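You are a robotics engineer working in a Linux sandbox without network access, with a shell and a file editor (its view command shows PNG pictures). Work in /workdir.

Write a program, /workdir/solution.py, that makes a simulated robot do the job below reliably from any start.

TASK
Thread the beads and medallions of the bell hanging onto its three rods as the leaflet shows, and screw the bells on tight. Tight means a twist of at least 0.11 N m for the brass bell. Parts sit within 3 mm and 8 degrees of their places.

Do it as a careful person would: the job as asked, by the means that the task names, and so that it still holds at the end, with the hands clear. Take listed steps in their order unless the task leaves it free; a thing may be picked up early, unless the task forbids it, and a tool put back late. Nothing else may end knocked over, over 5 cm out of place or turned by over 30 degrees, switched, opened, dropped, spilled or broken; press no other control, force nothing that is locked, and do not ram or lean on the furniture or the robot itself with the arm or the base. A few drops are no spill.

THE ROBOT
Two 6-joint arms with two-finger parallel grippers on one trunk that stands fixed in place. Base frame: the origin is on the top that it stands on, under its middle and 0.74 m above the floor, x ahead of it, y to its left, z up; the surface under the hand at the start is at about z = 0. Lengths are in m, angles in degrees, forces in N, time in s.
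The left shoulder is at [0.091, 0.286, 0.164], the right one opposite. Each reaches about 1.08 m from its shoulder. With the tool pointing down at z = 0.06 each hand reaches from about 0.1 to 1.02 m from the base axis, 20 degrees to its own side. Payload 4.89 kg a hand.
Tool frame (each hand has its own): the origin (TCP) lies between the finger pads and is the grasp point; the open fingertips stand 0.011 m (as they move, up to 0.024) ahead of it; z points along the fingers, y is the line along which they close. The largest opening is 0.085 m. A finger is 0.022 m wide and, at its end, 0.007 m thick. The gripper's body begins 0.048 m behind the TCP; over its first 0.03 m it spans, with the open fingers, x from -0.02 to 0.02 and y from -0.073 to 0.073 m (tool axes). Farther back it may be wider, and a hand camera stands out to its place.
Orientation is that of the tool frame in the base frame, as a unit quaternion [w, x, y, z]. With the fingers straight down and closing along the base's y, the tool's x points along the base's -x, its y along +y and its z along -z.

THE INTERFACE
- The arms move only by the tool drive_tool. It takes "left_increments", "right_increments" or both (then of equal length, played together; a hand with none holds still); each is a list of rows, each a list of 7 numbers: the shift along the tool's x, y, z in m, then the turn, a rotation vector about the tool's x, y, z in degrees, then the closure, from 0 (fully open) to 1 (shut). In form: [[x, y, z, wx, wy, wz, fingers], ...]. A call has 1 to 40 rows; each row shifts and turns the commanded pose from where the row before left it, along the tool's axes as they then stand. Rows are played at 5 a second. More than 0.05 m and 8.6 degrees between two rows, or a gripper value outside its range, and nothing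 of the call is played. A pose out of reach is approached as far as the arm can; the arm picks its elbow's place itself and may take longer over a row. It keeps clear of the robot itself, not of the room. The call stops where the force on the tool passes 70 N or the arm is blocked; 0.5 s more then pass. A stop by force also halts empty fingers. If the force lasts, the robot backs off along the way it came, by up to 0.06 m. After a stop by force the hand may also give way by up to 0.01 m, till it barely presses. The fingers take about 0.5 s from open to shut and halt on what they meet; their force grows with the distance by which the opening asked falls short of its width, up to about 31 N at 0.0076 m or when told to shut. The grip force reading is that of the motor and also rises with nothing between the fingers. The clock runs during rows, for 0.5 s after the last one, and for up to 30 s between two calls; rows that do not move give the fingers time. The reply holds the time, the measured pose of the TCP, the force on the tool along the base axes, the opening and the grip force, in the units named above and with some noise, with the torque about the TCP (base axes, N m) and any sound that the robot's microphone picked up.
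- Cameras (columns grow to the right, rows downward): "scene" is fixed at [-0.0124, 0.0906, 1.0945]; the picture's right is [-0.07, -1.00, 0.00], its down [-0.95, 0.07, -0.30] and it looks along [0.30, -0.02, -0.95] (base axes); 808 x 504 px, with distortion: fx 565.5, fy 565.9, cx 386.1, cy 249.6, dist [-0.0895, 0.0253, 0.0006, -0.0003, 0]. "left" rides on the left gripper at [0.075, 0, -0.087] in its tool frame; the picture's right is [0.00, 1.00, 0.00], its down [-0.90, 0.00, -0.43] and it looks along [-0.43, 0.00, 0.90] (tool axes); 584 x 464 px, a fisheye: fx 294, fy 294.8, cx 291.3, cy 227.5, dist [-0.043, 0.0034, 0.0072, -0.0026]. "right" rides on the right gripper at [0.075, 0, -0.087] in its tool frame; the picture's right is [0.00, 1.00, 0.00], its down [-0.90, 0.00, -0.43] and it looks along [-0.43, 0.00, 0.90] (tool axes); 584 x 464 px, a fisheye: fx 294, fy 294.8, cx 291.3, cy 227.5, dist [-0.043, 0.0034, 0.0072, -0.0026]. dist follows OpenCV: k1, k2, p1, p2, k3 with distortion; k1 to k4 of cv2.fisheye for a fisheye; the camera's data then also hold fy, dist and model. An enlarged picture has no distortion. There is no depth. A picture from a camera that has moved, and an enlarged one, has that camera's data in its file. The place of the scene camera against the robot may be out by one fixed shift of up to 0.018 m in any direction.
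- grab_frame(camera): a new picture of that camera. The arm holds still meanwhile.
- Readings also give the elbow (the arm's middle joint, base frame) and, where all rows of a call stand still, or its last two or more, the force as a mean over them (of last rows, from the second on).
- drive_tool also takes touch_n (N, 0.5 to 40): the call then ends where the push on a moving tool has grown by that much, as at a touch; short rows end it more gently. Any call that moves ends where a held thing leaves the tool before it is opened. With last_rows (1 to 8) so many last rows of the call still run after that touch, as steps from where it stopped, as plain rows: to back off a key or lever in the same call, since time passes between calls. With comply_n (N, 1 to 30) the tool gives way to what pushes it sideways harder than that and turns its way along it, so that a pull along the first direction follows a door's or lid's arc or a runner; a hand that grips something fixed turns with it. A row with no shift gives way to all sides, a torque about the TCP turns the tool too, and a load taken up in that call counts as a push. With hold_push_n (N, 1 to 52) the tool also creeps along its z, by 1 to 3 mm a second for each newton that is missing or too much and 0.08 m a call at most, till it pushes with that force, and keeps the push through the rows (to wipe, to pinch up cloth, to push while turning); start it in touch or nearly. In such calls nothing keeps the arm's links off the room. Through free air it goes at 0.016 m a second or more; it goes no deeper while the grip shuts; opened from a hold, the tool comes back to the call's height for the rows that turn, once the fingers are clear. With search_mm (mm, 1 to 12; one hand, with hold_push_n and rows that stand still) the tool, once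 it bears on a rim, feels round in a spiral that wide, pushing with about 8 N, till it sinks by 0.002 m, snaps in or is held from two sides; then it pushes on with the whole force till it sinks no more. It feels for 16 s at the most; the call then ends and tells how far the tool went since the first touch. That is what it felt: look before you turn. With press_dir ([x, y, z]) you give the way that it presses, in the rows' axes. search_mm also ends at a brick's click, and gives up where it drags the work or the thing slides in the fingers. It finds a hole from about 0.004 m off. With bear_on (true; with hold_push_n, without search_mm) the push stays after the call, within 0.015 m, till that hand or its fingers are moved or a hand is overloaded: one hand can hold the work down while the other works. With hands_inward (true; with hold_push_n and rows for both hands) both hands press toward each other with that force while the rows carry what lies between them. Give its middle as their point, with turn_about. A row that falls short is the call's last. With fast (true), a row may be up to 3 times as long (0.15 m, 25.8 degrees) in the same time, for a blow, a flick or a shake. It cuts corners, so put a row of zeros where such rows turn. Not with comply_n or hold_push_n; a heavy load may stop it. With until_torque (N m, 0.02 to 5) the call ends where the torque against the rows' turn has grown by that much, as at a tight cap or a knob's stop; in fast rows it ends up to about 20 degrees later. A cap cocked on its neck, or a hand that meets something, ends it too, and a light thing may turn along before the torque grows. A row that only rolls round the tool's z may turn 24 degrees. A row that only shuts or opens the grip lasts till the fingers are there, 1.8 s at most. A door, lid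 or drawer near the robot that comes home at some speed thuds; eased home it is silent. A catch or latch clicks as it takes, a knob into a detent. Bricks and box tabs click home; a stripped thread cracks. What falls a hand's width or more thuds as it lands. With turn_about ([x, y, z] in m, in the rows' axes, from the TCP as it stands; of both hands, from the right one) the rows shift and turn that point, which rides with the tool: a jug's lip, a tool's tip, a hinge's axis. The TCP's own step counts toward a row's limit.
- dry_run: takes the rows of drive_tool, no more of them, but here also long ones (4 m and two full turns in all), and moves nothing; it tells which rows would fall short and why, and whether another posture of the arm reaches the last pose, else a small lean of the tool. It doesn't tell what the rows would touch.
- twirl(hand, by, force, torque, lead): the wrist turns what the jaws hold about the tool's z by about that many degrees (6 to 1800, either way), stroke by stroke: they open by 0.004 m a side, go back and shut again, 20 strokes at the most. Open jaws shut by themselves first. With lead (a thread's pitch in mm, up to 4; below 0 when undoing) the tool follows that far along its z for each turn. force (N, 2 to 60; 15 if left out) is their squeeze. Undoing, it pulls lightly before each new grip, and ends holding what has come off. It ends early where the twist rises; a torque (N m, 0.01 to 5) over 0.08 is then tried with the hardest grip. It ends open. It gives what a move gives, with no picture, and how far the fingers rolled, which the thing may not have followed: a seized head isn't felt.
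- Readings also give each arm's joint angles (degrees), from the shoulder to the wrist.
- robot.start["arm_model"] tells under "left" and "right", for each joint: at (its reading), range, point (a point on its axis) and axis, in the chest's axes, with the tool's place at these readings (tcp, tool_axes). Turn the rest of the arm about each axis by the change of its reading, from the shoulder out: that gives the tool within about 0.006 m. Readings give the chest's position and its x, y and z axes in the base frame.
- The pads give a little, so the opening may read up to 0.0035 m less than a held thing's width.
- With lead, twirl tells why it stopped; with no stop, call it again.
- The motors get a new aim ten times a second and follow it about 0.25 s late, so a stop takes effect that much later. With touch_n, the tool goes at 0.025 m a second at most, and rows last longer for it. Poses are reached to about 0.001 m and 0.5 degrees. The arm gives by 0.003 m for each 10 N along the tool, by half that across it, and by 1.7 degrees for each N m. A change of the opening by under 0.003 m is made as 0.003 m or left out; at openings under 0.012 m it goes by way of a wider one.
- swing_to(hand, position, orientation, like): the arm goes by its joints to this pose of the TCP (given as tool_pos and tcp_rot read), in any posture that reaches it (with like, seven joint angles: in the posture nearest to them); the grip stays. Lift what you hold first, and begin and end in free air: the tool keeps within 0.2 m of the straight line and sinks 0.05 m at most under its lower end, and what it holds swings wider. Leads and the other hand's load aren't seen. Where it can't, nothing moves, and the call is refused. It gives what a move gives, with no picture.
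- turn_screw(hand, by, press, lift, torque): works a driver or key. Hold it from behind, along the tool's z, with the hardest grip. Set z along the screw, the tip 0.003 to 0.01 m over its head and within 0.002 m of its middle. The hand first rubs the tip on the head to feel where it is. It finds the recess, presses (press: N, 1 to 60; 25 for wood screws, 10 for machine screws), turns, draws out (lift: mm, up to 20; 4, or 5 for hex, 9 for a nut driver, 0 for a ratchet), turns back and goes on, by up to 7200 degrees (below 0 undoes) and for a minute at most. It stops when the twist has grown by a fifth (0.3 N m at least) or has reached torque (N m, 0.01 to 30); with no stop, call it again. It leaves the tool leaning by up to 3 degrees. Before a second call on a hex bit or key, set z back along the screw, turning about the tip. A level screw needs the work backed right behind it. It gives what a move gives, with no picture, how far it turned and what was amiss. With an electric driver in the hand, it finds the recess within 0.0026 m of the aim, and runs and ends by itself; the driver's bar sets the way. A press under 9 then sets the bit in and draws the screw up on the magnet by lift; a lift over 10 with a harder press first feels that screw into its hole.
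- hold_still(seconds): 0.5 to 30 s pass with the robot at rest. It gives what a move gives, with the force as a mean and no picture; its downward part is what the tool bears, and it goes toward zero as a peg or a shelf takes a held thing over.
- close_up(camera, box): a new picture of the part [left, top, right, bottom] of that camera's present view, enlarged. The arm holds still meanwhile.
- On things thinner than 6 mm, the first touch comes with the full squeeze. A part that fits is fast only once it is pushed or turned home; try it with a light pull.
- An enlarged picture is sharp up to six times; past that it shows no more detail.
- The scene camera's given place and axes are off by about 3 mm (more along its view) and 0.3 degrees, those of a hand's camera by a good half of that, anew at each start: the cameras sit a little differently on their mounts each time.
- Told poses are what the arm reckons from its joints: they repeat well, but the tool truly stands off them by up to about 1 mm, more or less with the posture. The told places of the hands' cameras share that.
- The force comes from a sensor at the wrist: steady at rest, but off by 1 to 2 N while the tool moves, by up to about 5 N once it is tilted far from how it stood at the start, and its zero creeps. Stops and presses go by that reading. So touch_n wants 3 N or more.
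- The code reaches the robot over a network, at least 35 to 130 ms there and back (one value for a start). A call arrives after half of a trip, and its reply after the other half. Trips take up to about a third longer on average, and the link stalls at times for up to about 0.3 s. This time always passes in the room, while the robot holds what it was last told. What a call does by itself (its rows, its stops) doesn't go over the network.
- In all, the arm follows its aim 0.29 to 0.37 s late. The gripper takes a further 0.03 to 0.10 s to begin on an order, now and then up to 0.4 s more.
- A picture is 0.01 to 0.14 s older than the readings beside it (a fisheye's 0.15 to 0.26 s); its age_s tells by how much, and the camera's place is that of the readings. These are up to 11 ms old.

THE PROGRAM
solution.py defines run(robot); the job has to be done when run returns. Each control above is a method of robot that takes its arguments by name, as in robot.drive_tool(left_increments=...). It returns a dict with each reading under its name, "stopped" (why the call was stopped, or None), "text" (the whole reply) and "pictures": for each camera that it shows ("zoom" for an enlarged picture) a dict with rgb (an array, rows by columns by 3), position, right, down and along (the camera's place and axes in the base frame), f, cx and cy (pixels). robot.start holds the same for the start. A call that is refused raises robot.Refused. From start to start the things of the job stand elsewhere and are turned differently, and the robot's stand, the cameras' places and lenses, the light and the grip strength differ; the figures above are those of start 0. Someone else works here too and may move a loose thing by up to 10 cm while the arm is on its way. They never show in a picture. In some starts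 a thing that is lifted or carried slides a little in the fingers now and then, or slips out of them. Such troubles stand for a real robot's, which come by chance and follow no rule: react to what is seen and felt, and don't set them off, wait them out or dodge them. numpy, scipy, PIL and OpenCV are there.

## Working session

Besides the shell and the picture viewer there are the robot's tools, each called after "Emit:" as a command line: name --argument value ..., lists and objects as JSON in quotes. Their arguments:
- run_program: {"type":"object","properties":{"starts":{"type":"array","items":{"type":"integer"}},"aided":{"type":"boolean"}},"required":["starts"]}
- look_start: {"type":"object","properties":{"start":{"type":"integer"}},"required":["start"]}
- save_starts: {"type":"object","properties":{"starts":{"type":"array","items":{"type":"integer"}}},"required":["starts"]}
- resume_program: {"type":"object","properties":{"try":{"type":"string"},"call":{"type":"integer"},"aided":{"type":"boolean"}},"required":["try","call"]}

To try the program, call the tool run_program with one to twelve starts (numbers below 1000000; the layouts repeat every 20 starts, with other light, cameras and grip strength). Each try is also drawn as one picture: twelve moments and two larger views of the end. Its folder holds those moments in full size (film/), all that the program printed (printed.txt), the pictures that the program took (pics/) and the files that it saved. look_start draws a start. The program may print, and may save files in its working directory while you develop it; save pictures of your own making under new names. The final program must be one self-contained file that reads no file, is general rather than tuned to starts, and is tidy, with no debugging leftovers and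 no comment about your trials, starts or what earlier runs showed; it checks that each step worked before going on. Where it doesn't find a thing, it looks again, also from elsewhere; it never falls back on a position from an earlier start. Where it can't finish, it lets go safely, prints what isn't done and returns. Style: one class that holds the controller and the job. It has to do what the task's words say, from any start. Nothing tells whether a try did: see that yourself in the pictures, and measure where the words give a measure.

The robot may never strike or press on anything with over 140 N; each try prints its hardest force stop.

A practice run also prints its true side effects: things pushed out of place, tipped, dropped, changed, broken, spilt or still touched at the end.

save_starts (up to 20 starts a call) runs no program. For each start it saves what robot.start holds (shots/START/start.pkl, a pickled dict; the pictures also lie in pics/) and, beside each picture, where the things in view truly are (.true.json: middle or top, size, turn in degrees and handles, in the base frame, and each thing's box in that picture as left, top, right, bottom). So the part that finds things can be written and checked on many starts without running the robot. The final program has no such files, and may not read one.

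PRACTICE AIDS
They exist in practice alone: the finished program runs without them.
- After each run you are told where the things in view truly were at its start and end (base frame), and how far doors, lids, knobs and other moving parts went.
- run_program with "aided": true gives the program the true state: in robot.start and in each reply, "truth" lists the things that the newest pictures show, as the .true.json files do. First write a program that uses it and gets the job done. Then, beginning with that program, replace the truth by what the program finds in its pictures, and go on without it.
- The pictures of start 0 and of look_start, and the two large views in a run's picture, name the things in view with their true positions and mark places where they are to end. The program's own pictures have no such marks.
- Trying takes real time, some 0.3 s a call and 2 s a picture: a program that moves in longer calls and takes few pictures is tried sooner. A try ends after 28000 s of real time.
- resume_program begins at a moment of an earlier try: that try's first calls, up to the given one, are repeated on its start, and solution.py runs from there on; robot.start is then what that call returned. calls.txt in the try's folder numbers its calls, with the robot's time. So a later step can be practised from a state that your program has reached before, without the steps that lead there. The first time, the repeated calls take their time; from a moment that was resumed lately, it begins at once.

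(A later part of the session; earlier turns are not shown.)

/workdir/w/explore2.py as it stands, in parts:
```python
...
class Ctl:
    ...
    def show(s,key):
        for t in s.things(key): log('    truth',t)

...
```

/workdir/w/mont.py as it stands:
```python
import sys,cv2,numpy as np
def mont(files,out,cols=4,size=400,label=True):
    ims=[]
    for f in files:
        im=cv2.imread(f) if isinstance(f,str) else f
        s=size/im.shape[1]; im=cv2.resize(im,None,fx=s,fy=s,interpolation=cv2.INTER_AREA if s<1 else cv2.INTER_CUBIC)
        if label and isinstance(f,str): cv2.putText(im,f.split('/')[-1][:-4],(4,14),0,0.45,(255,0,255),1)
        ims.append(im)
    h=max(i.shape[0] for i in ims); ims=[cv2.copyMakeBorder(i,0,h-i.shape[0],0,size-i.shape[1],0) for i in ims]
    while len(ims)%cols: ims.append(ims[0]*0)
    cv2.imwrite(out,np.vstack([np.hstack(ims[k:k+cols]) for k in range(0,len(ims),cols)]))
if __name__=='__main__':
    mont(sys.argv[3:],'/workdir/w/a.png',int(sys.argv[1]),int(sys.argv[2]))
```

```bash
cd /workdir; cat w/dev.py; cat w/x_drop.py; cat w/ed.py; cat w/show.py; cat w/t1.py; grep DROP runs/015_start*/events.txt
```

```text
# ======== development only: logging ========
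import pickle, time, traceback
np.set_printoptions(precision=4, suppress=True, linewidth=220)
_LOG = open('log.txt', 'w'); _EV = open('events.txt', 'w'); _S = SimpleNamespace(n=0, clock=0, job=None)
def _log(*a): print(f'{_S.clock:6.1f}', *a, file=_LOG, flush=True)
def _note(*a): print(f'{_S.clock:6.1f}', *a, file=_EV, flush=True); _log('***', *a)
def _extra(rep): return [l for l in rep['text'].split('\n') if not any(l.startswith(k) for k in ('clock','left_','right_','chest','truth','head')) and 'joints allow' not in l]
class _Spy:
    def __init__(s, r): s._r = r; s.start = r.start; s.Refused = r.Refused
    def __getattr__(s, name):
        def call(**kw):
            rep = getattr(s._r, name)(**kw); h = _S.job.hand if _S.job else 'left'
            _S.clock = rep.get('clock', _S.clock)
            if rep.get('pictures') and name in ('close_up', 'grab_frame'):
                _S.n += 1
                for pic in rep['pictures'].values():
                    pic['n'] = _S.n; pic['truth'] = rep.get('truth')
                    d = dict(pic); d['rgb'] = cv2.imencode('.png', pic['rgb'])[1]; d['mount'] = _S.job.arm.mount; d['gain'] = _S.job.arm.gain; d['hand'] = h
                    pickle.dump(d, open(f'v{_S.n:03d}.pkl', 'wb'))
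                _log(name, 'pic', _S.n)
            elif name == 'dry_run': _log(name, 'short' in rep['text'] and rep['text'][:200])
            else:
                _log(name, h[0], len(kw.get(h + '_increments', [])), {k: v for k, v in kw.items() if 'incr' not in k}, rep[h + '_tool_pos'], 'J6', rep[h + '_joint angles'][-1], 'F', rep[h + '_ft_force'], 'T', rep[h + '_torque'], 'gap', rep[h + '_finger_gap'], (rep['stopped'] or '')[:110], _extra(rep) if not rep['stopped'] and _extra(rep) else '')
                ex = [l for l in _extra(rep) if 'sound' in l or 'hear' in l or 'left the' in l]
                if ex: _note('HEARD', ex)
            return rep
        return call
_fit = fit; _FITS = []
def fit(view, outline, p, R, *a, **k):
    r = _fit(view, outline, p, R, *a, **k)
    pts, _ = outline_samples(view, outline, r.p, r.R, 160)
    _FITS.append((view.picture.get('n'), outline.__name__, round(float(r.score), 2), project(view, pts @ r.R.T + r.p).astype(np.float32)))
    _log('  fit', view.picture.get('n'), outline.__name__, r.p, 'd', np.round((r.p - p) * 1e3, 1), 'rot', np.round(turn_of(r.R @ R.T), 1), 'score', round(r.score, 2))
    return r
_fit_part = fit_part
def fit_part(view, kind, *a, **k):
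    r = _fit_part(view, kind, *a, **k); _log('     ', kind.name, 'share', round(r.share, 2)); return r
def _short(v):
    if isinstance(v, SimpleNamespace):
        if hasattr(v, 'name'): return v.name
        if hasattr(v, 'rgb'): return f"pic{v.picture.get('n')}"
        if hasattr(v, 'score'): return f"<{getattr(getattr(v, 'kind', None), 'name', '')} {v.p} z{np.round(v.R[:, 2], 2)} yaw{yaw_of(v.R):.1f} s{v.score:.2f} c{getattr(v, 'share', 0):.2f}>"
    if isinstance(v, (list, tuple)): return '[' + ','.join(_short(x) for x in v) + ']'
    if isinstance(v, np.ndarray): return f'R(yaw {yaw_of(v):.0f} z {np.round(v[:, 2], 2)})' if v.shape == (3, 3) and abs(np.linalg.det(v) - 1) < 0.01 else str(v).replace('\n', '')
    if isinstance(v, float): return f'{v:.3f}'
    return str(v)
def _wrap(name):
    f = getattr(BellHanging, name)
    def g(self, *a, **k):
        _log('>', name, _short(a)); r = f(self, *a, **k)
        more = ''
        if name == 'measure_rods': more = f'{self.hand} mount {self.arm.mount} tips {_short(self.tips)}'
        if name == 'survey': more = _short(self.loose)
        if name == 'measure_held' and self.held: more = f'{self.held.p * 1e3} bore {self.held.R[:, 2]}'
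        if name == 'lower_onto' and self.held: more = f'tip {self.tips[a[0]]} F {self.sense("ft_force")} foot {(self.pose()[0] + self.pose()[1] @ self.held.p)[2] - self.held.kind.half:.4f}'
        _note(name, _short(a) if name in ('add', 'find', 'survey') else '', '->', _short(r), more); return r
    setattr(BellHanging, name, g)
for _n in 'measure_rods survey find look_closely pick measure_held hover lower_onto on_rod add medallion_skew tighten run_down twist'.split():
    if hasattr(BellHanging, _n): _wrap(_n)
def run(robot):
    job = BellHanging(_Spy(robot)); _S.job = job
    try: job.run()
    except Exception: _note(traceback.format_exc()); print(traceback.format_exc())
    pickle.dump(_FITS, open('fits.pkl', 'wb')); _note('end')

def _build(self):
    self.prepare()
    rng = np.random.default_rng(int(abs(self.robot.start['right_tool_pos'][0] * 1e4 + self.robot.start['left_tool_pos'][1] * 1e6)))
    known = []
    def lying(kind):
        key = {'bell': 'brass'}.get(kind.name, kind.name.split()[0])
        return [t for t in _S.truth if key in t['name']]
    def shot(f, *a):
        v = f(*a); _S.truth = v.picture['truth']; return v
    order = [(k, r) for layer in LEAFLET for r, k in enumerate(layer)]
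    for kind, rod in order:
        if len(self.stacks[rod]) < 3 and LEAFLET[len(self.stacks[rod])][rod] is kind and rng.random() < 0.35:
            try: self.add(kind, rod)
            except RuntimeError: pass
            continue
        parts = [p for p in self.loose if p.kind is kind]
        if not parts: continue
        part = parts[0]; self.loose = [p for p in self.loose if p is not part]
        before = {}
        self.use(self.hand_for(part.p))
        if not self.pick(part):
            if self.held: self.release(0.05)
            continue
        mode = rng.choice(['lift', 'mid', 'hover', 'tip'], p=[.2, .25, .3, .25])
        yaw = self.threading_yaws(rod)[0]
        p, R = self.carrying_pose(self.tips[rod] + 0.045 * UP, yaw)
        aside = 0.05 * R[:, 1] * np.sign(R[:, 1] @ (p - self.arm.base)) - 0.015 * at_height(R[:, 0], 0)
        if mode == 'mid':
            rows = self.rows(self.aim, (p + aside, R), 0.04); n = rng.integers(1, len(rows)); self.set_opening(0.06)
            for r in rows[n:]: r[6] = self.closure
            self.drive(rows); self.aim = self.pose()
        elif mode == 'hover': self.travel(p + aside, R)
        elif mode == 'tip': self.travel(p + aside * rng.uniform(0.05, 0.4), R)
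        where = self.pose()[0]
        self.release(0.07); self.rest(3)
        T = {}
        self.set_opening(FULL_OPENING); self.travel(at_height(where, SAFE_HEIGHT), down(0)); shot(self.look)
        T = lying(kind)
        _S.truth = self.robot.grab_frame(camera='scene')['truth']; T += lying(kind)
        old = [p.p for p in self.loose] + [seat(tip, st[:n + 1]) for tip, st in zip(self.tips, self.stacks) for n in range(len(st))] + [c for k, c in known if k is kind]
        T = [t for t in T if all(np.linalg.norm(np.array(t['centre']) - q) > 0.008 for q in old)]
        if not T: _note('DROP', kind.name, mode, where, 'NOT SEEN'); continue
        t = T[0]; c = np.array(t['centre']); known.append((kind, c))
        _note('DROP', kind.name, mode, where, '->', c, 'rel bar', c[:2] - self.tips[1][:2], 'tilt', t['tilt'], 'yaw', t['yaw'], 'pic', _S.n + 1)
        if c[2] < -0.01 or c[0] < 0.1 or c[0] > 0.8: continue
        shot(self.look_from, self.lookouts_near(c + [*rng.normal(0, 0.05, 2), 0])[0]); shot(self.zoom, c + [*rng.normal(0, 0.004, 2), 0], 0.045)
        if c[0] < 0.38 or c[1] > 0.05:
            near_bar = abs(c[0] - self.tips[1][0]) < 0.1 and abs(c[1] - self.tips[1][1]) < 0.18
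            self.set_opening(0.05)
            self.travel(at_height(c, 0.2 if near_bar else c[2] + 0.09), down(rng.uniform(-60, 60))); shot(self.zoom, c, 0.04)
    _S.truth = self.robot.grab_frame(camera='scene')['truth']
BellHanging.build = _build
BellHanging.report = lambda self: None
class Ed:
    def __init__(s,f='/workdir/w/main.py'): s.f=f; s.s=open(f).read()
    def sub(s,a,b):
        assert s.s.count(a)==1,(s.s.count(a),a); s.s=s.s.replace(a,b)
    def all(s,a,b):
        assert s.s.count(a)>=1,a; s.s=s.s.replace(a,b)
    def between(s,a,b,new):
        i=s.s.index(a); j=s.s.index(b,i); s.s=s.s[:i]+new+s.s[j:]
    def save(s): open(s.f,'w').write(s.s)
import sys,pickle,cv2,numpy as np; sys.path.insert(0,'/workdir/w')
from mont import mont
def load(run,n):
    d=pickle.load(open(f'{run}/v{n:03d}.pkl','rb')); d['rgb']=cv2.imdecode(d['rgb'],1); return d
if __name__=='__main__':
    cols,size=int(sys.argv[1]),int(sys.argv[2]); ims=[]
    for a in sys.argv[3:]:
        if not a[0].isdigit() or '_' in a:
            run='/workdir/runs/'+a
            try: F=pickle.load(open(run+'/fits.pkl','rb'))
            except Exception: F=[]
            continue
        n=int(a.rstrip('r')); im=load(run,n)['rgb'][:,:,::-1].copy()
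        fs=[f for f in F if f[0]==n]
        if fs and not a.endswith('r'):
            best={}
            for f in fs:
                if f[1] not in best or f[2]>=best[f[1]][2]: best[f[1]]=f
            for f in best.values():
                for u in f[3]: cv2.circle(im,tuple(np.int32(u*16)),14,(255,255,0),-1,cv2.LINE_AA,4)
            cv2.putText(im,' '.join(f'{f[2]:.2f}' for f in best.values()),(4,50),0,0.8,(255,0,255),2)
        cv2.putText(im,f"{run.split('start')[1]}:{n}",(4,22),0,0.8,(255,0,255),2); ims.append(im)
    mont(ims,'/workdir/w/a.png',cols,size)
import sys,glob,time; sys.path.insert(0,'w')
from main import *; from show import load
np.set_printoptions(precision=1,suppress=True,linewidth=200)
def view(run,n):
    d=load('runs/'+run,n); return make_view(d,d['mount'],d['gain'] if d['gain'] is not None else white_balance(d['rgb'])),d
if __name__=='__main__':
  for run,ns,st,T in (('013_start13',[1,11,84,85,86,87,88],[[GREEN,BLUE,YELLOW],[YELLOW,ORANGE],[GREEN,BLUE]],[.295,-.08]),('013_start16',[1,11,73,74,75,76,77],[[GREEN,BLUE],[YELLOW,ORANGE],[GREEN]],[.245,-.08]),('013_start12',[1,11],None,[.295,-.08])):
    for n in ns:
        v,d=view(run,n); t=time.time(); tips=rough_tips(v,st if n>20 else [[],[],[]])
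        print(run,n,v.eye*100,None if tips is None else ((tips[:,:2]-T-np.array([[0,.08],[0,0],[0,-.08]]))*1e3).ravel(),round(time.time()-t,2))
  v,d=view('013_start12',18); p=recognise(v,np.array([.2898,-.409,.018])); print(p.kind.name,p.score)
runs/015_start1/events.txt:  97.5 DROP green bead tip [ 0.2972 -0.1062  0.207 ] -> [ 0.418 -0.304  0.011] rel bar [ 0.1223 -0.1239] tilt 80 yaw -154.0 pic 45
runs/015_start1/events.txt: 159.1 DROP green bead hover [ 0.3107 -0.3105  0.207 ] -> [ 0.304 -0.534  0.016] rel bar [ 0.0082 -0.354 ] tilt 80 yaw -47.0 pic 54
runs/015_start1/events.txt: 200.9 DROP blue medallion tip [ 0.3053 -0.0981  0.224 ] -> [ 0.534 -0.217  0.011] rel bar [ 0.2382 -0.037 ] tilt 90 yaw 103.0 pic 60
runs/015_start1/events.txt: 262.1 DROP blue medallion tip [ 0.3046 -0.2576  0.2242] -> [ 0.419 -0.3    0.008] rel bar [ 0.1234 -0.1202] tilt 90 yaw -121.0 pic 69
runs/015_start1/events.txt: 288.7 DROP yellow bead lift [0.329  0.1614 0.2295] -> [0.332 0.165 0.02 ] rel bar [0.0364 0.3448] tilt 21 yaw -75.0 pic 74
runs/015_start1/events.txt: 319.7 DROP pink bead tip [ 0.2998 -0.1894  0.2077] -> [ 0.396 -0.325  0.011] rel bar [ 0.1004 -0.1452] tilt 80 yaw -49.0 pic 80
runs/015_start1/events.txt: 353.3 DROP yellow bead hover [ 0.3118 -0.31    0.2086] -> [ 0.328 -0.373  0.016] rel bar [ 0.0324 -0.1932] tilt 92 yaw -14.0 pic 85
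runs/015_start1/events.txt: 392.0 DROP bell hover [ 0.3149 -0.0504  0.2212] -> [ 0.298 -0.038  0.014] rel bar [0.0024 0.1418] tilt 60 yaw -99.0 pic 91
runs/015_start1/events.txt: 433.4 DROP bell mid [ 0.3136 -0.1299  0.2207] -> [ 0.299 -0.418  0.019] rel bar [ 0.0034 -0.2382] tilt 60 yaw -148.0 pic 97
runs/015_start12/events.txt: 121.5 DROP yellow bead mid [ 0.31   -0.1295  0.2072] -> [0.365 0.078 0.011] rel bar [0.0706 0.1581] tilt 92 yaw 126.0 pic 53
runs/015_start12/events.txt: 192.4 DROP blue medallion tip [0.3032 0.0033 0.2238] -> [ 0.407 -0.023  0.008] rel bar [0.1126 0.0571] tilt 90 yaw -50.0 pic 63
runs/015_start12/events.txt: 230.8 DROP orange medallion mid [ 0.3438 -0.0643  0.2236] -> [ 0.344 -0.223  0.032] rel bar [ 0.0496 -0.1429] tilt 29 yaw -87.0 pic 68
runs/015_start12/events.txt: 265.2 DROP blue medallion hover [ 0.3448 -0.1457  0.2242] -> [ 0.369 -0.143  0.008] rel bar [ 0.0746 -0.0629] tilt 90 yaw -87.0 pic 74
runs/015_start12/events.txt: 298.0 DROP yellow bead mid [ 0.3096 -0.0486  0.2087] -> [0.401 0.083 0.011] rel bar [0.1066 0.1631] tilt 92 yaw 15.0 pic 80
runs/015_start12/events.txt: 332.3 DROP pink bead tip [ 0.296  -0.0835  0.2085] -> [ 0.452 -0.1    0.011] rel bar [ 0.1576 -0.0199] tilt 129 yaw 146.0 pic 86
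runs/015_start12/events.txt: 359.8 DROP yellow bead hover [ 0.3118 -0.2098  0.2079] -> [0.301 0.065 0.011] rel bar [0.0066 0.1451] tilt 92 yaw -177.0 pic 91
runs/015_start12/events.txt: 397.0 DROP bell tip [0.3001 0.0059 0.2214] -> [0.469 0.265 0.018] rel bar [0.1746 0.3451] tilt 180 yaw 11.0 pic 97
runs/015_start12/events.txt: 435.0 DROP bell hover [ 0.3099 -0.0301  0.2182] -> [ 0.337 -0.009  0.033] rel bar [0.0426 0.0711] tilt 94 yaw -53.0 pic 103
runs/015_start12/events.txt: 472.3 DROP bell mid [ 0.31   -0.1096  0.2189] -> [ 0.327 -0.329  0.019] rel bar [ 0.0326 -0.2489] tilt 60 yaw -54.0 pic 109
runs/015_start2/events.txt: 156.9 DROP green bead lift [0.2348 0.2486 0.2305] -> [0.234 0.249 0.015] rel bar [-0.011   0.3289] tilt 0 yaw -77.0 pic 60
runs/015_start2/events.txt: 195.2 DROP blue medallion mid [0.2946 0.0145 0.2234] -> [ 0.294 -0.295  0.071] rel bar [ 0.049  -0.2151] tilt 0 yaw -91.0 pic 66
runs/015_start2/events.txt: 235.4 DROP blue medallion tip [ 0.2503 -0.1588  0.2241] -> [ 0.388 -0.072  0.008] rel bar [0.143  0.0079] tilt 90 yaw -18.0 pic 73
runs/015_start2/events.txt: 265.2 DROP yellow bead mid [ 0.2592 -0.0496  0.2075] -> [0.228 0.214 0.016] rel bar [-0.017   0.2939] tilt 92 yaw 159.0 pic 78
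runs/015_start2/events.txt: 298.4 DROP pink bead tip [ 0.2508 -0.0948  0.2079] -> [ 0.302 -0.257  0.023] rel bar [ 0.057  -0.1771] tilt 42 yaw 47.0 pic 84
runs/015_start2/events.txt: 355.2 DROP bell tip [0.2511 0.0044 0.2205] -> [0.257 0.067 0.017] rel bar [0.012  0.1469] tilt 97 yaw -1.0 pic 91
runs/015_start2/events.txt: 397.1 DROP bell mid [ 0.2645 -0.0296  0.2191] -> [ 0.348 -0.242  0.017] rel bar [ 0.103  -0.1621] tilt 97 yaw -169.0 pic 97
runs/015_start2/events.txt: 429.8 DROP bell tip [ 0.2525 -0.1497  0.2205] -> [ 0.33  -0.046  0.014] rel bar [0.085  0.0339] tilt 60 yaw 156.0 pic 103
runs/015_start4/events.txt: 145.0 DROP green bead lift [0.2806 0.2251 0.2299] -> [0.281 0.225 0.015] rel bar [-0.0139  0.3545] tilt 0 yaw -97.0 pic 54
runs/015_start4/events.txt: 177.9 DROP blue medallion lift [ 0.3425 -0.4666  0.2304] -> [ 0.343 -0.466  0.027] rel bar [ 0.0481 -0.3365] tilt 0 yaw -97.0 pic 60
runs/015_start4/events.txt: 241.7 DROP blue medallion hover [ 0.3446 -0.1944  0.2235] -> [ 0.377 -0.195  0.008] rel bar [ 0.0828 -0.0653] tilt 90 yaw -90.0 pic 70
runs/015_start4/events.txt: 275.7 DROP yellow bead hover [ 0.3118 -0.0997  0.2085] -> [0.612 0.065 0.011] rel bar [0.3178 0.1947] tilt 92 yaw 88.0 pic 76
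runs/015_start4/events.txt: 308.9 DROP pink bead tip [ 0.2986 -0.1436  0.2058] -> [ 0.352 -0.186  0.025] rel bar [ 0.0578 -0.0563] tilt 160 yaw -22.0 pic 82
runs/015_start4/events.txt: 348.0 DROP yellow bead mid [ 0.31   -0.2597  0.2087] -> [ 0.425 -0.245  0.011] rel bar [ 0.1308 -0.1153] tilt 92 yaw -71.0 pic 88
runs/015_start4/events.txt: 380.9 DROP bell hover [ 0.3124 -0.0001  0.2211] -> [ 0.412 -0.032  0.014] rel bar [0.1178 0.0977] tilt 60 yaw 114.0 pic 93
runs/015_start4/events.txt: 417.0 DROP bell hover [ 0.314  -0.0801  0.2209] -> [ 0.358 -0.03   0.019] rel bar [0.0638 0.0997] tilt 108 yaw -108.0 pic 98
runs/015_start4/events.txt: 454.8 DROP bell hover [ 0.3103 -0.1598  0.2192] -> [ 0.434 -0.226  0.014] rel bar [ 0.1398 -0.0963] tilt 60 yaw 109.0 pic 104
runs/015_start5/events.txt: 131.7 DROP yellow bead mid [ 0.3088 -0.1297  0.2079] -> [0.368 0.186 0.016] rel bar [0.0729 0.2655] tilt 92 yaw 147.0 pic 52
runs/015_start5/events.txt: 166.5 DROP green bead mid [ 0.3099 -0.2095  0.2087] -> [ 0.39  -0.108  0.011] rel bar [ 0.0949 -0.0285] tilt 100 yaw -45.0 pic 58
runs/015_start5/events.txt: 202.2 DROP blue medallion mid [0.3458 0.0155 0.2226] -> [ 0.384 -0.297  0.018] rel bar [ 0.0889 -0.2175] tilt 83 yaw 146.0 pic 63
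runs/015_start5/events.txt: 234.8 DROP orange medallion tip [ 0.2973 -0.0791  0.2233] -> [0.641 0.023 0.022] rel bar [0.3459 0.1025] tilt 90 yaw -2.0 pic 68
runs/015_start5/events.txt: 272.6 DROP blue medallion mid [ 0.3443 -0.1441  0.2235] -> [ 0.369 -0.171  0.008] rel bar [ 0.0739 -0.0915] tilt 90 yaw -135.0 pic 73
runs/015_start5/events.txt: 304.9 DROP yellow bead lift [0.3402 0.1305 0.23  ] -> [0.341 0.13  0.018] rel bar [0.0459 0.2095] tilt 0 yaw -105.0 pic 79
runs/015_start5/events.txt: 336.8 DROP pink bead tip [ 0.2981 -0.0925  0.2068] -> [-0.016 -0.288  0.011] rel bar [-0.3111 -0.2085] tilt 35 yaw 157.0 pic 85
runs/015_start5/events.txt: 358.0 DROP yellow bead lift [0.285  0.2033 0.2296] -> [0.285 0.203 0.018] rel bar [-0.0101  0.2825] tilt 0 yaw -112.0 pic 88
runs/015_start5/events.txt: 396.2 DROP bell tip [0.2989 0.0047 0.2202] -> [ 0.374 -0.013  0.014] rel bar [0.0789 0.0665] tilt 60 yaw -27.0 pic 94
runs/015_start5/events.txt: 438.2 DROP bell hover [ 0.3126 -0.0294  0.2208] -> [ 0.36  -0.032  0.018] rel bar [0.0649 0.0475] tilt 0 yaw 85.0 pic 100
runs/015_start5/events.txt: 470.6 DROP bell tip [ 0.2981 -0.1484  0.2201] -> [ 0.367 -0.051  0.014] rel bar [0.0719 0.0285] tilt 60 yaw 70.0 pic 106
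runs/015_start6/events.txt: 141.1 DROP yellow bead mid [ 0.2591 -0.0801  0.209 ] -> [0.278 0.228 0.018] rel bar [0.0323 0.2578] tilt 0 yaw -85.0 pic 54
runs/015_start6/events.txt: 174.6 DROP green bead mid [ 0.2618 -0.1603  0.2091] -> [0.239 0.108 0.011] rel bar [-0.0067  0.1378] tilt 63 yaw -19.0 pic 60
runs/015_start6/events.txt: 246.9 DROP orange medallion tip [ 0.2543 -0.0272  0.2231] -> [ 0.544 -0.031  0.008] rel bar [ 0.2983 -0.0012] tilt 90 yaw -154.0 pic 70
runs/015_start6/events.txt: 285.3 DROP blue medallion tip [ 0.2651 -0.1035  0.2234] -> [ 0.382 -0.103  0.008] rel bar [ 0.1363 -0.0732] tilt 90 yaw -68.0 pic 75
runs/015_start6/events.txt: 315.7 DROP yellow bead tip [0.2501 0.0455 0.2097] -> [0.369 0.175 0.011] rel bar [0.1233 0.2048] tilt 92 yaw -92.0 pic 80
runs/015_start6/events.txt: 358.1 DROP yellow bead tip [ 0.2471 -0.1172  0.2082] -> [ 0.271 -0.17   0.011] rel bar [ 0.0253 -0.1402] tilt 92 yaw 0.0 pic 87
runs/015_start6/events.txt: 397.0 DROP bell hover [0.2651 0.0999 0.2217] -> [0.152 0.111 0.014] rel bar [-0.0937  0.1408] tilt 60 yaw -23.0 pic 93
runs/015_start6/events.txt: 438.0 DROP bell mid [0.2635 0.0202 0.2191] -> [ 0.263 -0.266  0.019] rel bar [ 0.0173 -0.2362] tilt 60 yaw -81.0 pic 99
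runs/015_start6/events.txt: 465.9 DROP bell lift [ 0.231  -0.2256  0.2297] -> [ 0.229 -0.225  0.024] rel bar [-0.0167 -0.1952] tilt 9 yaw -108.0 pic 105
runs/015_start7/events.txt:  96.0 DROP green bead lift [0.2829 0.0761 0.2306] -> [0.284 0.076 0.015] rel bar [-0.0104  0.2059] tilt 0 yaw -68.0 pic 46
runs/015_start7/events.txt: 128.9 DROP yellow bead hover [ 0.3095 -0.18    0.208 ] -> [ 0.383 -0.201  0.011] rel bar [ 0.0886 -0.0711] tilt 92 yaw -16.0 pic 52
runs/015_start7/events.txt: 205.3 DROP blue medallion mid [ 0.3435 -0.0352  0.2242] -> [ 0.337 -0.248  0.039] rel bar [ 0.0426 -0.1181] tilt 0 yaw -96.0 pic 61
runs/015_start7/events.txt: 238.4 DROP orange medallion mid [ 0.3451 -0.1148  0.2238] -> [ 0.371 -0.241  0.008] rel bar [ 0.0766 -0.1111] tilt 90 yaw -20.0 pic 67
runs/015_start7/events.txt: 303.8 DROP yellow bead lift [0.3454 0.0826 0.2304] -> [0.346 0.082 0.018] rel bar [0.0516 0.2119] tilt 0 yaw -72.0 pic 77
runs/015_start7/events.txt: 331.3 DROP pink bead lift [0.3386 0.1482 0.2296] -> [0.34  0.147 0.015] rel bar [0.0456 0.2769] tilt 0 yaw -67.0 pic 83
runs/015_start7/events.txt: 361.3 DROP yellow bead mid [ 0.3098 -0.2611  0.2076] -> [ 0.421 -0.205  0.011] rel bar [ 0.1266 -0.0751] tilt 92 yaw 175.0 pic 89
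runs/015_start7/events.txt: 390.6 DROP bell lift [ 0.2833 -0.3999  0.2295] -> [ 0.264 -0.418  0.019] rel bar [-0.0304 -0.2881] tilt 60 yaw -91.0 pic 94
runs/015_start7/events.txt: 424.1 DROP bell hover [ 0.3091 -0.0802  0.219 ] -> [ 0.371 -0.08   0.018] rel bar [0.0766 0.0499] tilt 180 yaw -105.0 pic 100
runs/015_start7/events.txt: 457.3 DROP bell tip [ 0.302  -0.1995  0.2213] -> [ 0.382 -0.065  0.018] rel bar [0.0876 0.0649] tilt 180 yaw -107.0 pic 106
runs/015_start9/events.txt: 129.3 DROP yellow bead mid [ 0.3108 -0.1289  0.207 ] -> [0.337 0.204 0.018] rel bar [0.0418 0.2833] tilt 0 yaw -94.0 pic 48
runs/015_start9/events.txt: 163.6 DROP green bead mid [ 0.3102 -0.2097  0.2045] -> [0.328 0.269 0.016] rel bar [0.0328 0.3483] tilt 145 yaw 36.0 pic 54
runs/015_start9/events.txt: 204.9 DROP blue medallion mid [0.3449 0.0146 0.2232] -> [ 0.414 -0.263  0.017] rel bar [ 0.1188 -0.1837] tilt 115 yaw -88.0 pic 60
runs/015_start9/events.txt: 234.0 DROP orange medallion lift [ 0.3464 -0.2744  0.2302] -> [ 0.347 -0.274  0.027] rel bar [ 0.0518 -0.1947] tilt 0 yaw -88.0 pic 65
runs/015_start9/events.txt: 269.3 DROP blue medallion tip [ 0.3107 -0.1551  0.2241] -> [ 0.424 -0.153  0.008] rel bar [ 0.1288 -0.0737] tilt 90 yaw -90.0 pic 71
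runs/015_start9/events.txt: 296.2 DROP yellow bead lift [0.3362 0.1129 0.2306] -> [0.336 0.112 0.018] rel bar [0.0408 0.1913] tilt 0 yaw -93.0 pic 76
runs/015_start9/events.txt: 338.6 DROP yellow bead hover [ 0.3111 -0.2094  0.2075] -> [ 0.309 -0.273  0.016] rel bar [ 0.0138 -0.1937] tilt 92 yaw 173.0 pic 83
runs/015_start9/events.txt: 378.9 DROP bell hover [0.3098 0.0507 0.2184] -> [0.31  0.109 0.023] rel bar [0.0148 0.1883] tilt 180 yaw 81.0 pic 89
runs/015_start9/events.txt: 421.5 DROP bell tip [ 0.303  -0.071   0.2207] -> [0.418 0.242 0.014] rel bar [0.1228 0.3213] tilt 60 yaw -130.0 pic 95
runs/015_start9/events.txt: 463.5 DROP bell mid [ 0.3109 -0.1088  0.2182] -> [ 0.24  -0.307  0.02 ] rel bar [-0.0552 -0.2277] tilt 85 yaw 91.0 pic 101
```

```bash
cd /workdir; sed -n 355,615p w/main.py
```

```text
    inside = np.zeros(view.rgb.shape[:2], np.uint8)
    cv2.fillConvexPoly(inside, cv2.convexHull(np.int32(project(view, points))), 1)
    return (colour_mask(view.rgb * view.gain, kind.colour) & inside).sum() / max(inside.sum(), 1)


def fit_part(view, kind, p, R, shifts, turns=()):
    part = fit(view, kind.outline, p, R, shifts, turns)
    points, _ = outline_samples(view, kind.outline, part.p, part.R)
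    part.kind, part.share = kind, colour_share(view, kind, points @ part.R.T + part.p)
    return part


def convincing(part, score=0.55, share=0.35):
    return part.score > score and part.share > share


def recognise(view, spot):
    """The part that best explains what rests near a spot, or None."""
    parts = []
    for kind in KINDS:
        if colour_share(view, kind, spot + ring(18, 0)) > 0.1:
            place = along_sight(view, spot, TRAY_FLOOR + kind.half)
            parts += [fit_part(view, kind, place, spin(yaw), [6 * X, 6 * Y], [10 * UP] if kind.flat else [])
                      for yaw in (range(0, 180, 30) if kind.flat else [0])]
    return max(filter(convincing, parts), key=lambda part: part.score, default=None)


def sight_tip(view, tip, stack, spread):
    """Fits a rod's tip; where little of the rod is bare, the part under the tip leads the way."""
    level = [spread * X, spread * Y]
    if stack_top(stack) < TIP_HEIGHT - 0.02:
        return fit(view, rod_outline(20), tip, UPRIGHT, level)
    top = fit(view, stack[-1].outline, seat(tip, stack), UPRIGHT, level)
    top.p = at_height(top.p, TIP_HEIGHT)
    if stack[-1] is not BELL:
        top.p = fit(view, rod_outline(4), top.p, UPRIGHT, [0.4 * X, 0.4 * Y], blurs=(2.5, 1.2)).p
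    return top


def adjust(sightings, tips):
    """The camera's mount and the tips that best explain sightings (picture, rod, pixel), and the misses."""
    def moved(x):
        return tips + np.c_[x[6:].reshape(3, 2), np.zeros(3)] * MM

    def misses(x):
        for picture, rod, pixel in sightings:
            view = make_view(picture, x[:6])
            ray = np.r_[(pixel - view.c) / view.f, 1] @ view.axes
            yield (along_sight(view, view.eye + ray, TIP_HEIGHT) - moved(x)[rod])[:2] / MM

    def errors(x):
        spacing = (apart(moved(x)[1:], moved(x)[:-1]) - ROD_SPACING) / MM
        return np.r_[np.ravel(list(misses(x))) / 0.2, x[:3] / 2, x[3:6] / 0.2, spacing / 0.2]

    x = least_squares(errors, np.zeros(12), loss='soft_l1').x
    return x[:6], moved(x), np.linalg.norm(list(misses(x)), axis=1)


class BellHanging:
    """Builds the hanging with one hand at a time, while the other is parked."""

    def __init__(self, robot):
        self.robot = robot
        self.reading = robot.start
        self.at_rest = True
        self.closure = 0.0
        self.held = None                 # the part in the fingers, with its pose in tool axes
        self.loose = []                  # the parts seen lying about
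        self.failed = []                 # the parts that could not be picked up
        self.tips = None
        self.stacks = [[], [], []]
        self.tight = set()
        self.arms = {}
        for self.hand in PARK:
            self.aim = p, R = self.pose()
            lens = make_view(robot.start['pictures'][self.hand])
            lens.eye, lens.axes = (lens.eye - p) @ R, lens.axes @ R
            base = np.array(robot.start['arm_model'][self.hand]['point'][0])
            self.arms[self.hand] = SimpleNamespace(lens=lens, base=base, mount=np.zeros(6), gain=None)

    # ------------------------------------------------------------ moving

    @property
    def arm(self):
        return self.arms[self.hand]

    def sense(self, name):
        return self.reading[f'{self.hand}_{name}']

    def pose(self):
        w, x, y, z = self.sense('tcp_rot')
        return np.array(self.sense('tool_pos')), Rotation.from_quat([x, y, z, w]).as_matrix()

    def drive(self, rows, **options):
        """Plays rows and tells whether they ran to their end."""
        self.at_rest = False
        rows = np.array(rows, float).tolist()
        for first in range(0, len(rows), 40):
            self.reading = self.robot.drive_tool(**{f'{self.hand}_increments': rows[first:first + 40]}, **options)
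            if self.reading['stopped']:
                self.aim = self.pose()
                return False
        return True

    def rest(self, seconds=0.5):
        self.reading = self.robot.hold_still(seconds=seconds)
        self.at_rest = True

    def easy_yaw(self, p):
        """The yaw at which the wrist stands in the middle of its range."""
        return bearing(p - self.arm.base) + 20 * np.sign(self.arm.base[1])

    def rows(self, start, end, step, angle=8.0):
        """Rows along a straight line that turn the way round which the wrist allows."""
        yaw0, yaw1 = (self.easy_yaw(p) + wrap(yaw_of(R) - self.easy_yaw(p)) for p, R in (start, end))
        level = spin(-yaw0) @ start[1]
        tilt = turn_of(spin(-yaw1) @ end[1] @ level.T)
        shift = end[0] - start[0]
        count = int(max(np.linalg.norm(shift) / step, (abs(yaw1 - yaw0) + np.linalg.norm(tilt)) / angle)) + 1
        frames = [spin(yaw0 + t * (yaw1 - yaw0)) @ turn(t * tilt) @ level for t in np.linspace(0, 1, count + 1)]
        return [[*(shift / count @ a), *turn_of(a.T @ b), self.closure] for a, b in zip(frames, frames[1:])]

    def move(self, p, R=None, step=0.04, **options):
        """Goes straight to a pose and tells whether the tool got there."""
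        R = self.aim[1] if R is None else R
        ran = self.drive(self.rows(self.aim, (p, R), step), **options)
        q, Q = self.pose()
        miss = turn_of(Q @ R.T)
        arrived = ran and np.linalg.norm(q - p) < 0.003 and np.linalg.norm(miss) < 3
        self.aim = (p + 0.4 * (q - p), turn(0.4 * miss) @ R) if arrived else (q, Q)
        return arrived

    def route(self, p, R):
        """The poses by which to go up, across and down to a pose."""
        here, facing = self.aim
        if apart(p, here) < 0.015 and np.linalg.norm(turn_of(R @ facing.T)) < 10:
            return [(p, R)]
        height = CARRY_HEIGHT if max(here[0], p[0]) < FAR else SAFE_HEIGHT
        rise = [(at_height(here, height), facing)] if here[2] < height - 0.003 else []
        cross = [(at_height(p, height), R)] if p[2] < height - 0.003 else []
        return rise + cross + [(p, R)]

    def travel(self, p, R):
        """Goes to a pose clear of the things on the table and tells whether the tool got there."""
        for pose in self.route(p, R):
            arrived = self.move(*pose)
            if self.reading['stopped']:
                return False
        return arrived or self.move(p, R)

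    def reaches(self, p, R):
        poses = [self.aim, *self.route(p, R)]
        rows = [row for leg in zip(poses, poses[1:]) for row in self.rows(*leg, step=1, angle=45)]
        reply = self.robot.dry_run(**{f'{self.hand}_increments': np.array(rows).tolist()})
        return 'short' not in reply['text']

    def roll(self, angle, lead=0.0, **options):
        """Turns the tool clockwise about its own axis, following a thread, and tells whether it ran freely."""
        count = int(abs(angle) / 20.5) + 1
        free = self.drive([[0, 0, lead * angle / 360 / count, 0, 0, angle / count, self.closure]] * count, **options)
        self.aim = self.pose()
        return free

    def set_opening(self, gap):
        """Sets the fingers' opening for the rows to come."""
        self.closure = 1 - gap / FULL_OPENING

    def release(self, gap):
        self.set_opening(gap)
        self.drive([[0, 0, 0, 0, 0, 0, self.closure]] * 2)
        self.held = None

    def grip(self, width):
        """Shuts the fingers gently and tells whether they hold something that wide."""
        self.closure = 1.0
        closures = [1 - (width + margin) / FULL_OPENING for margin in (0.008, 0.004, 0, -0.004)]
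        self.drive([[0, 0, 0, 0, 0, 0, closure] for closure in (*closures, 1)])
        return self.grips(width)

    def grips(self, width):
        return abs(self.sense('finger_gap') - width) < 0.004

    def park(self):
        if not self.travel(PARK[self.hand], down(0)):
            raise RuntimeError(f'the {self.hand} hand does not get out of the way')

    def use(self, hand):
        if hand != self.hand:
            self.park()
            self.hand, self.closure = hand, 0.0
            self.aim = self.pose()

    @staticmethod
    def hand_for(p):
        return 'left' if p[1] > -0.08 else 'right'

    # ------------------------------------------------------------ looking

    def look(self):
        if not self.at_rest:
            self.rest()
        picture = self.robot.grab_frame(camera=self.hand)['pictures'][self.hand]
        if self.arm.gain is None:
            self.arm.gain = white_balance(picture['rgb'])
        return make_view(picture, self.arm.mount, self.arm.gain)

    def zoom(self, point, radius):
        """An enlarged view of what lies within radius of a point."""
        if self.arm.gain is None:
            self.look()
        if not self.at_rest:
            self.rest()
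        p, R = self.pose()
        lens, local = self.arm.lens, (point - p) @ R
        half = int(np.clip(lens.f[0] * radius / np.linalg.norm(local - lens.eye), 49, 150))
        middle = np.clip(project(lens, local), half, np.array(lens.rgb.shape[1::-1]) - half).astype(int)
        reply = self.robot.close_up(camera=self.hand, box=np.r_[middle - half, middle + half].tolist())
        return make_view(reply['pictures']['zoom'], self.arm.mount, self.arm.gain)

    def look_from(self, place):
        if not self.held:
            self.use(self.hand_for(place))
            self.set_opening(FULL_OPENING)
        self.travel(place, down(0))
        return self.look()

    @staticmethod
    def lookouts_near(point):
        above = np.array([max(point[0], 0.33), point[1], 0.30 if point[0] < FAR else SAFE_HEIGHT])
        return [above, *sorted(LOOKOUTS, key=lambda place: apart(place, point))]

    def find_rods(self):
        if self.tips is not None and self.measure_rods(self.tips):
            return
        for place in LOOKOUTS if self.tips is None else self.lookouts_near(self.tips[1]):
            tips = rough_tips(self.look_from(place), self.stacks)
            if tips is not None and apart(tips[1], place) > 0.1:
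                tips = rough_tips(self.look_from(self.lookouts_near(tips[1])[0]), self.stacks)
            if tips is not None and self.measure_rods(tips):
                return
        raise RuntimeError('the bar with its rods is not found')

    def measure_rods(self, tips):
        """Sights the tips from three sides, which also shows how the hand's camera sits on its mount."""
        shots = []
        for yaw in (0, 50, -50):
            self.travel(at_height(tips[1], CARRY_HEIGHT if self.held or self.tight else 0.205), down(yaw))
            shots += [(self.zoom(tip - 0.01 * UP, 0.025).picture, rod) for rod, tip in enumerate(tips)]
        mount = self.arm.mount
        for spread in (4, 1):
            sightings = []
            for picture, rod in shots:
                view = make_view(picture, mount)
                tip = sight_tip(view, tips[rod], self.stacks[rod], spread)
                if tip.score > 0.5:
                    sightings.append((picture, rod, project(view, tip.p)))
            if len(sightings) < 6:
                return False
            mount, tips, misses = adjust(sightings, tips)
        if np.median(misses) > 0.5:
            return False
```

View /workdir/start0/pics/000_scene.png

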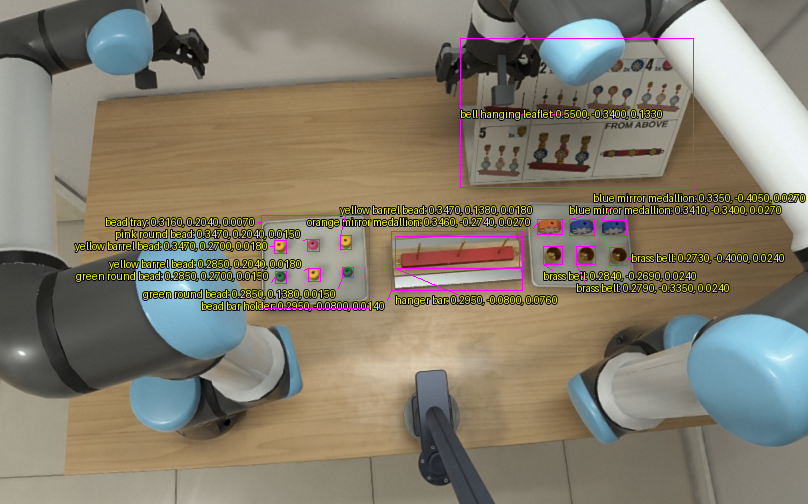

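```bash
cd /workdir; python3 - <<'E'
import glob,re,subprocess
args=[]
for f in sorted(glob.glob('runs/015_start*/events.txt')):
    run=f.split('/')[1]
    for l in open(f):
        if 'DROP bell' in l and 'pic' in l:
            n=int(l.split()[-1]); args+=[run,f'{n+1}r']
print(len(args)//2)
subprocess.run(['python3','w/show.py','6','300']+args)
E
```

```text
23
```

View /workdir/w/a.png

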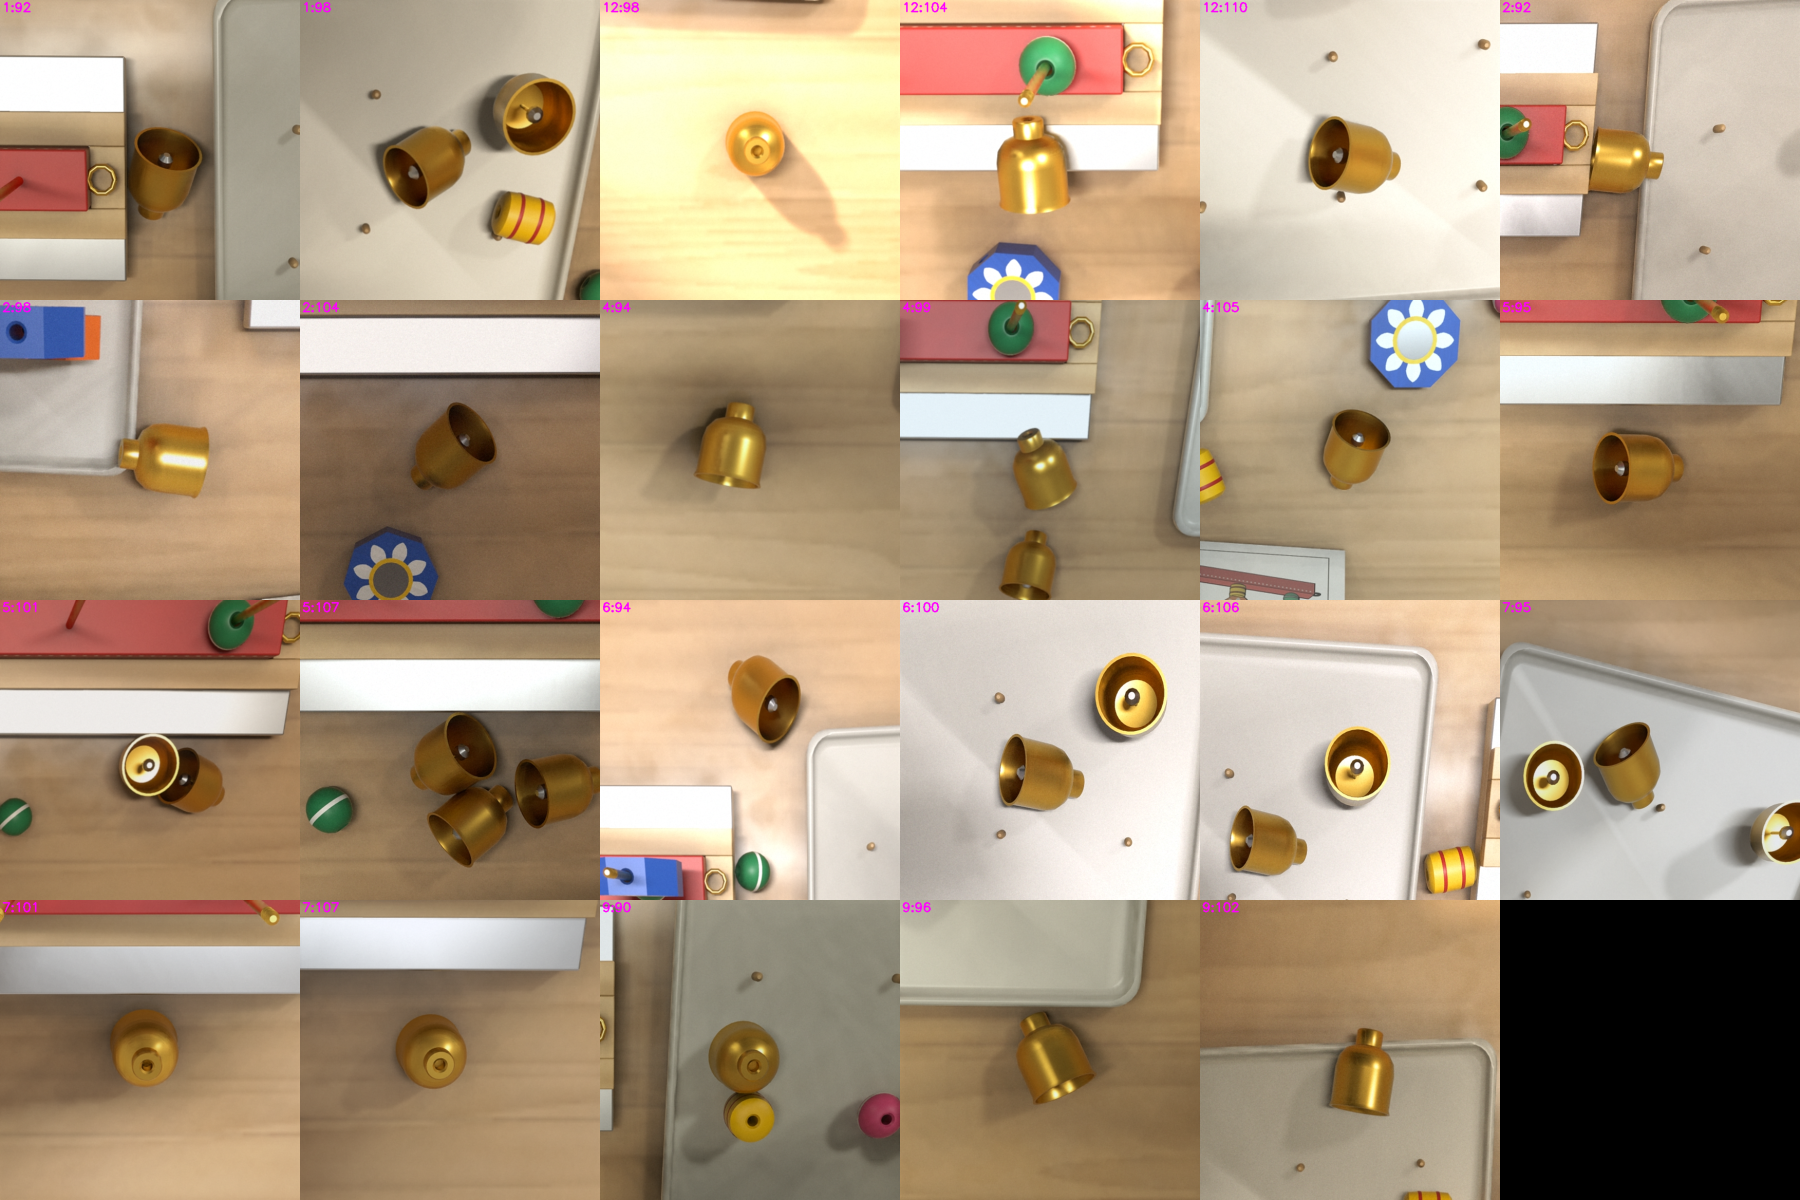

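```bash
cd /workdir; python3 - <<'E'
import glob,re,subprocess
args=[]
for f in sorted(glob.glob('runs/015_start*/events.txt')):
    run=f.split('/')[1]
    for l in open(f):
        if 'DROP' in l and 'pic' in l and 'DROP bell' not in l and 'tilt 0 ' not in l:
            n=int(l.split()[-1]); args+=[run,f'{n+1}r']
print(len(args)//2)
subprocess.run(['python3','w/show.py','7','260']+args)
E
```

```text
39
```

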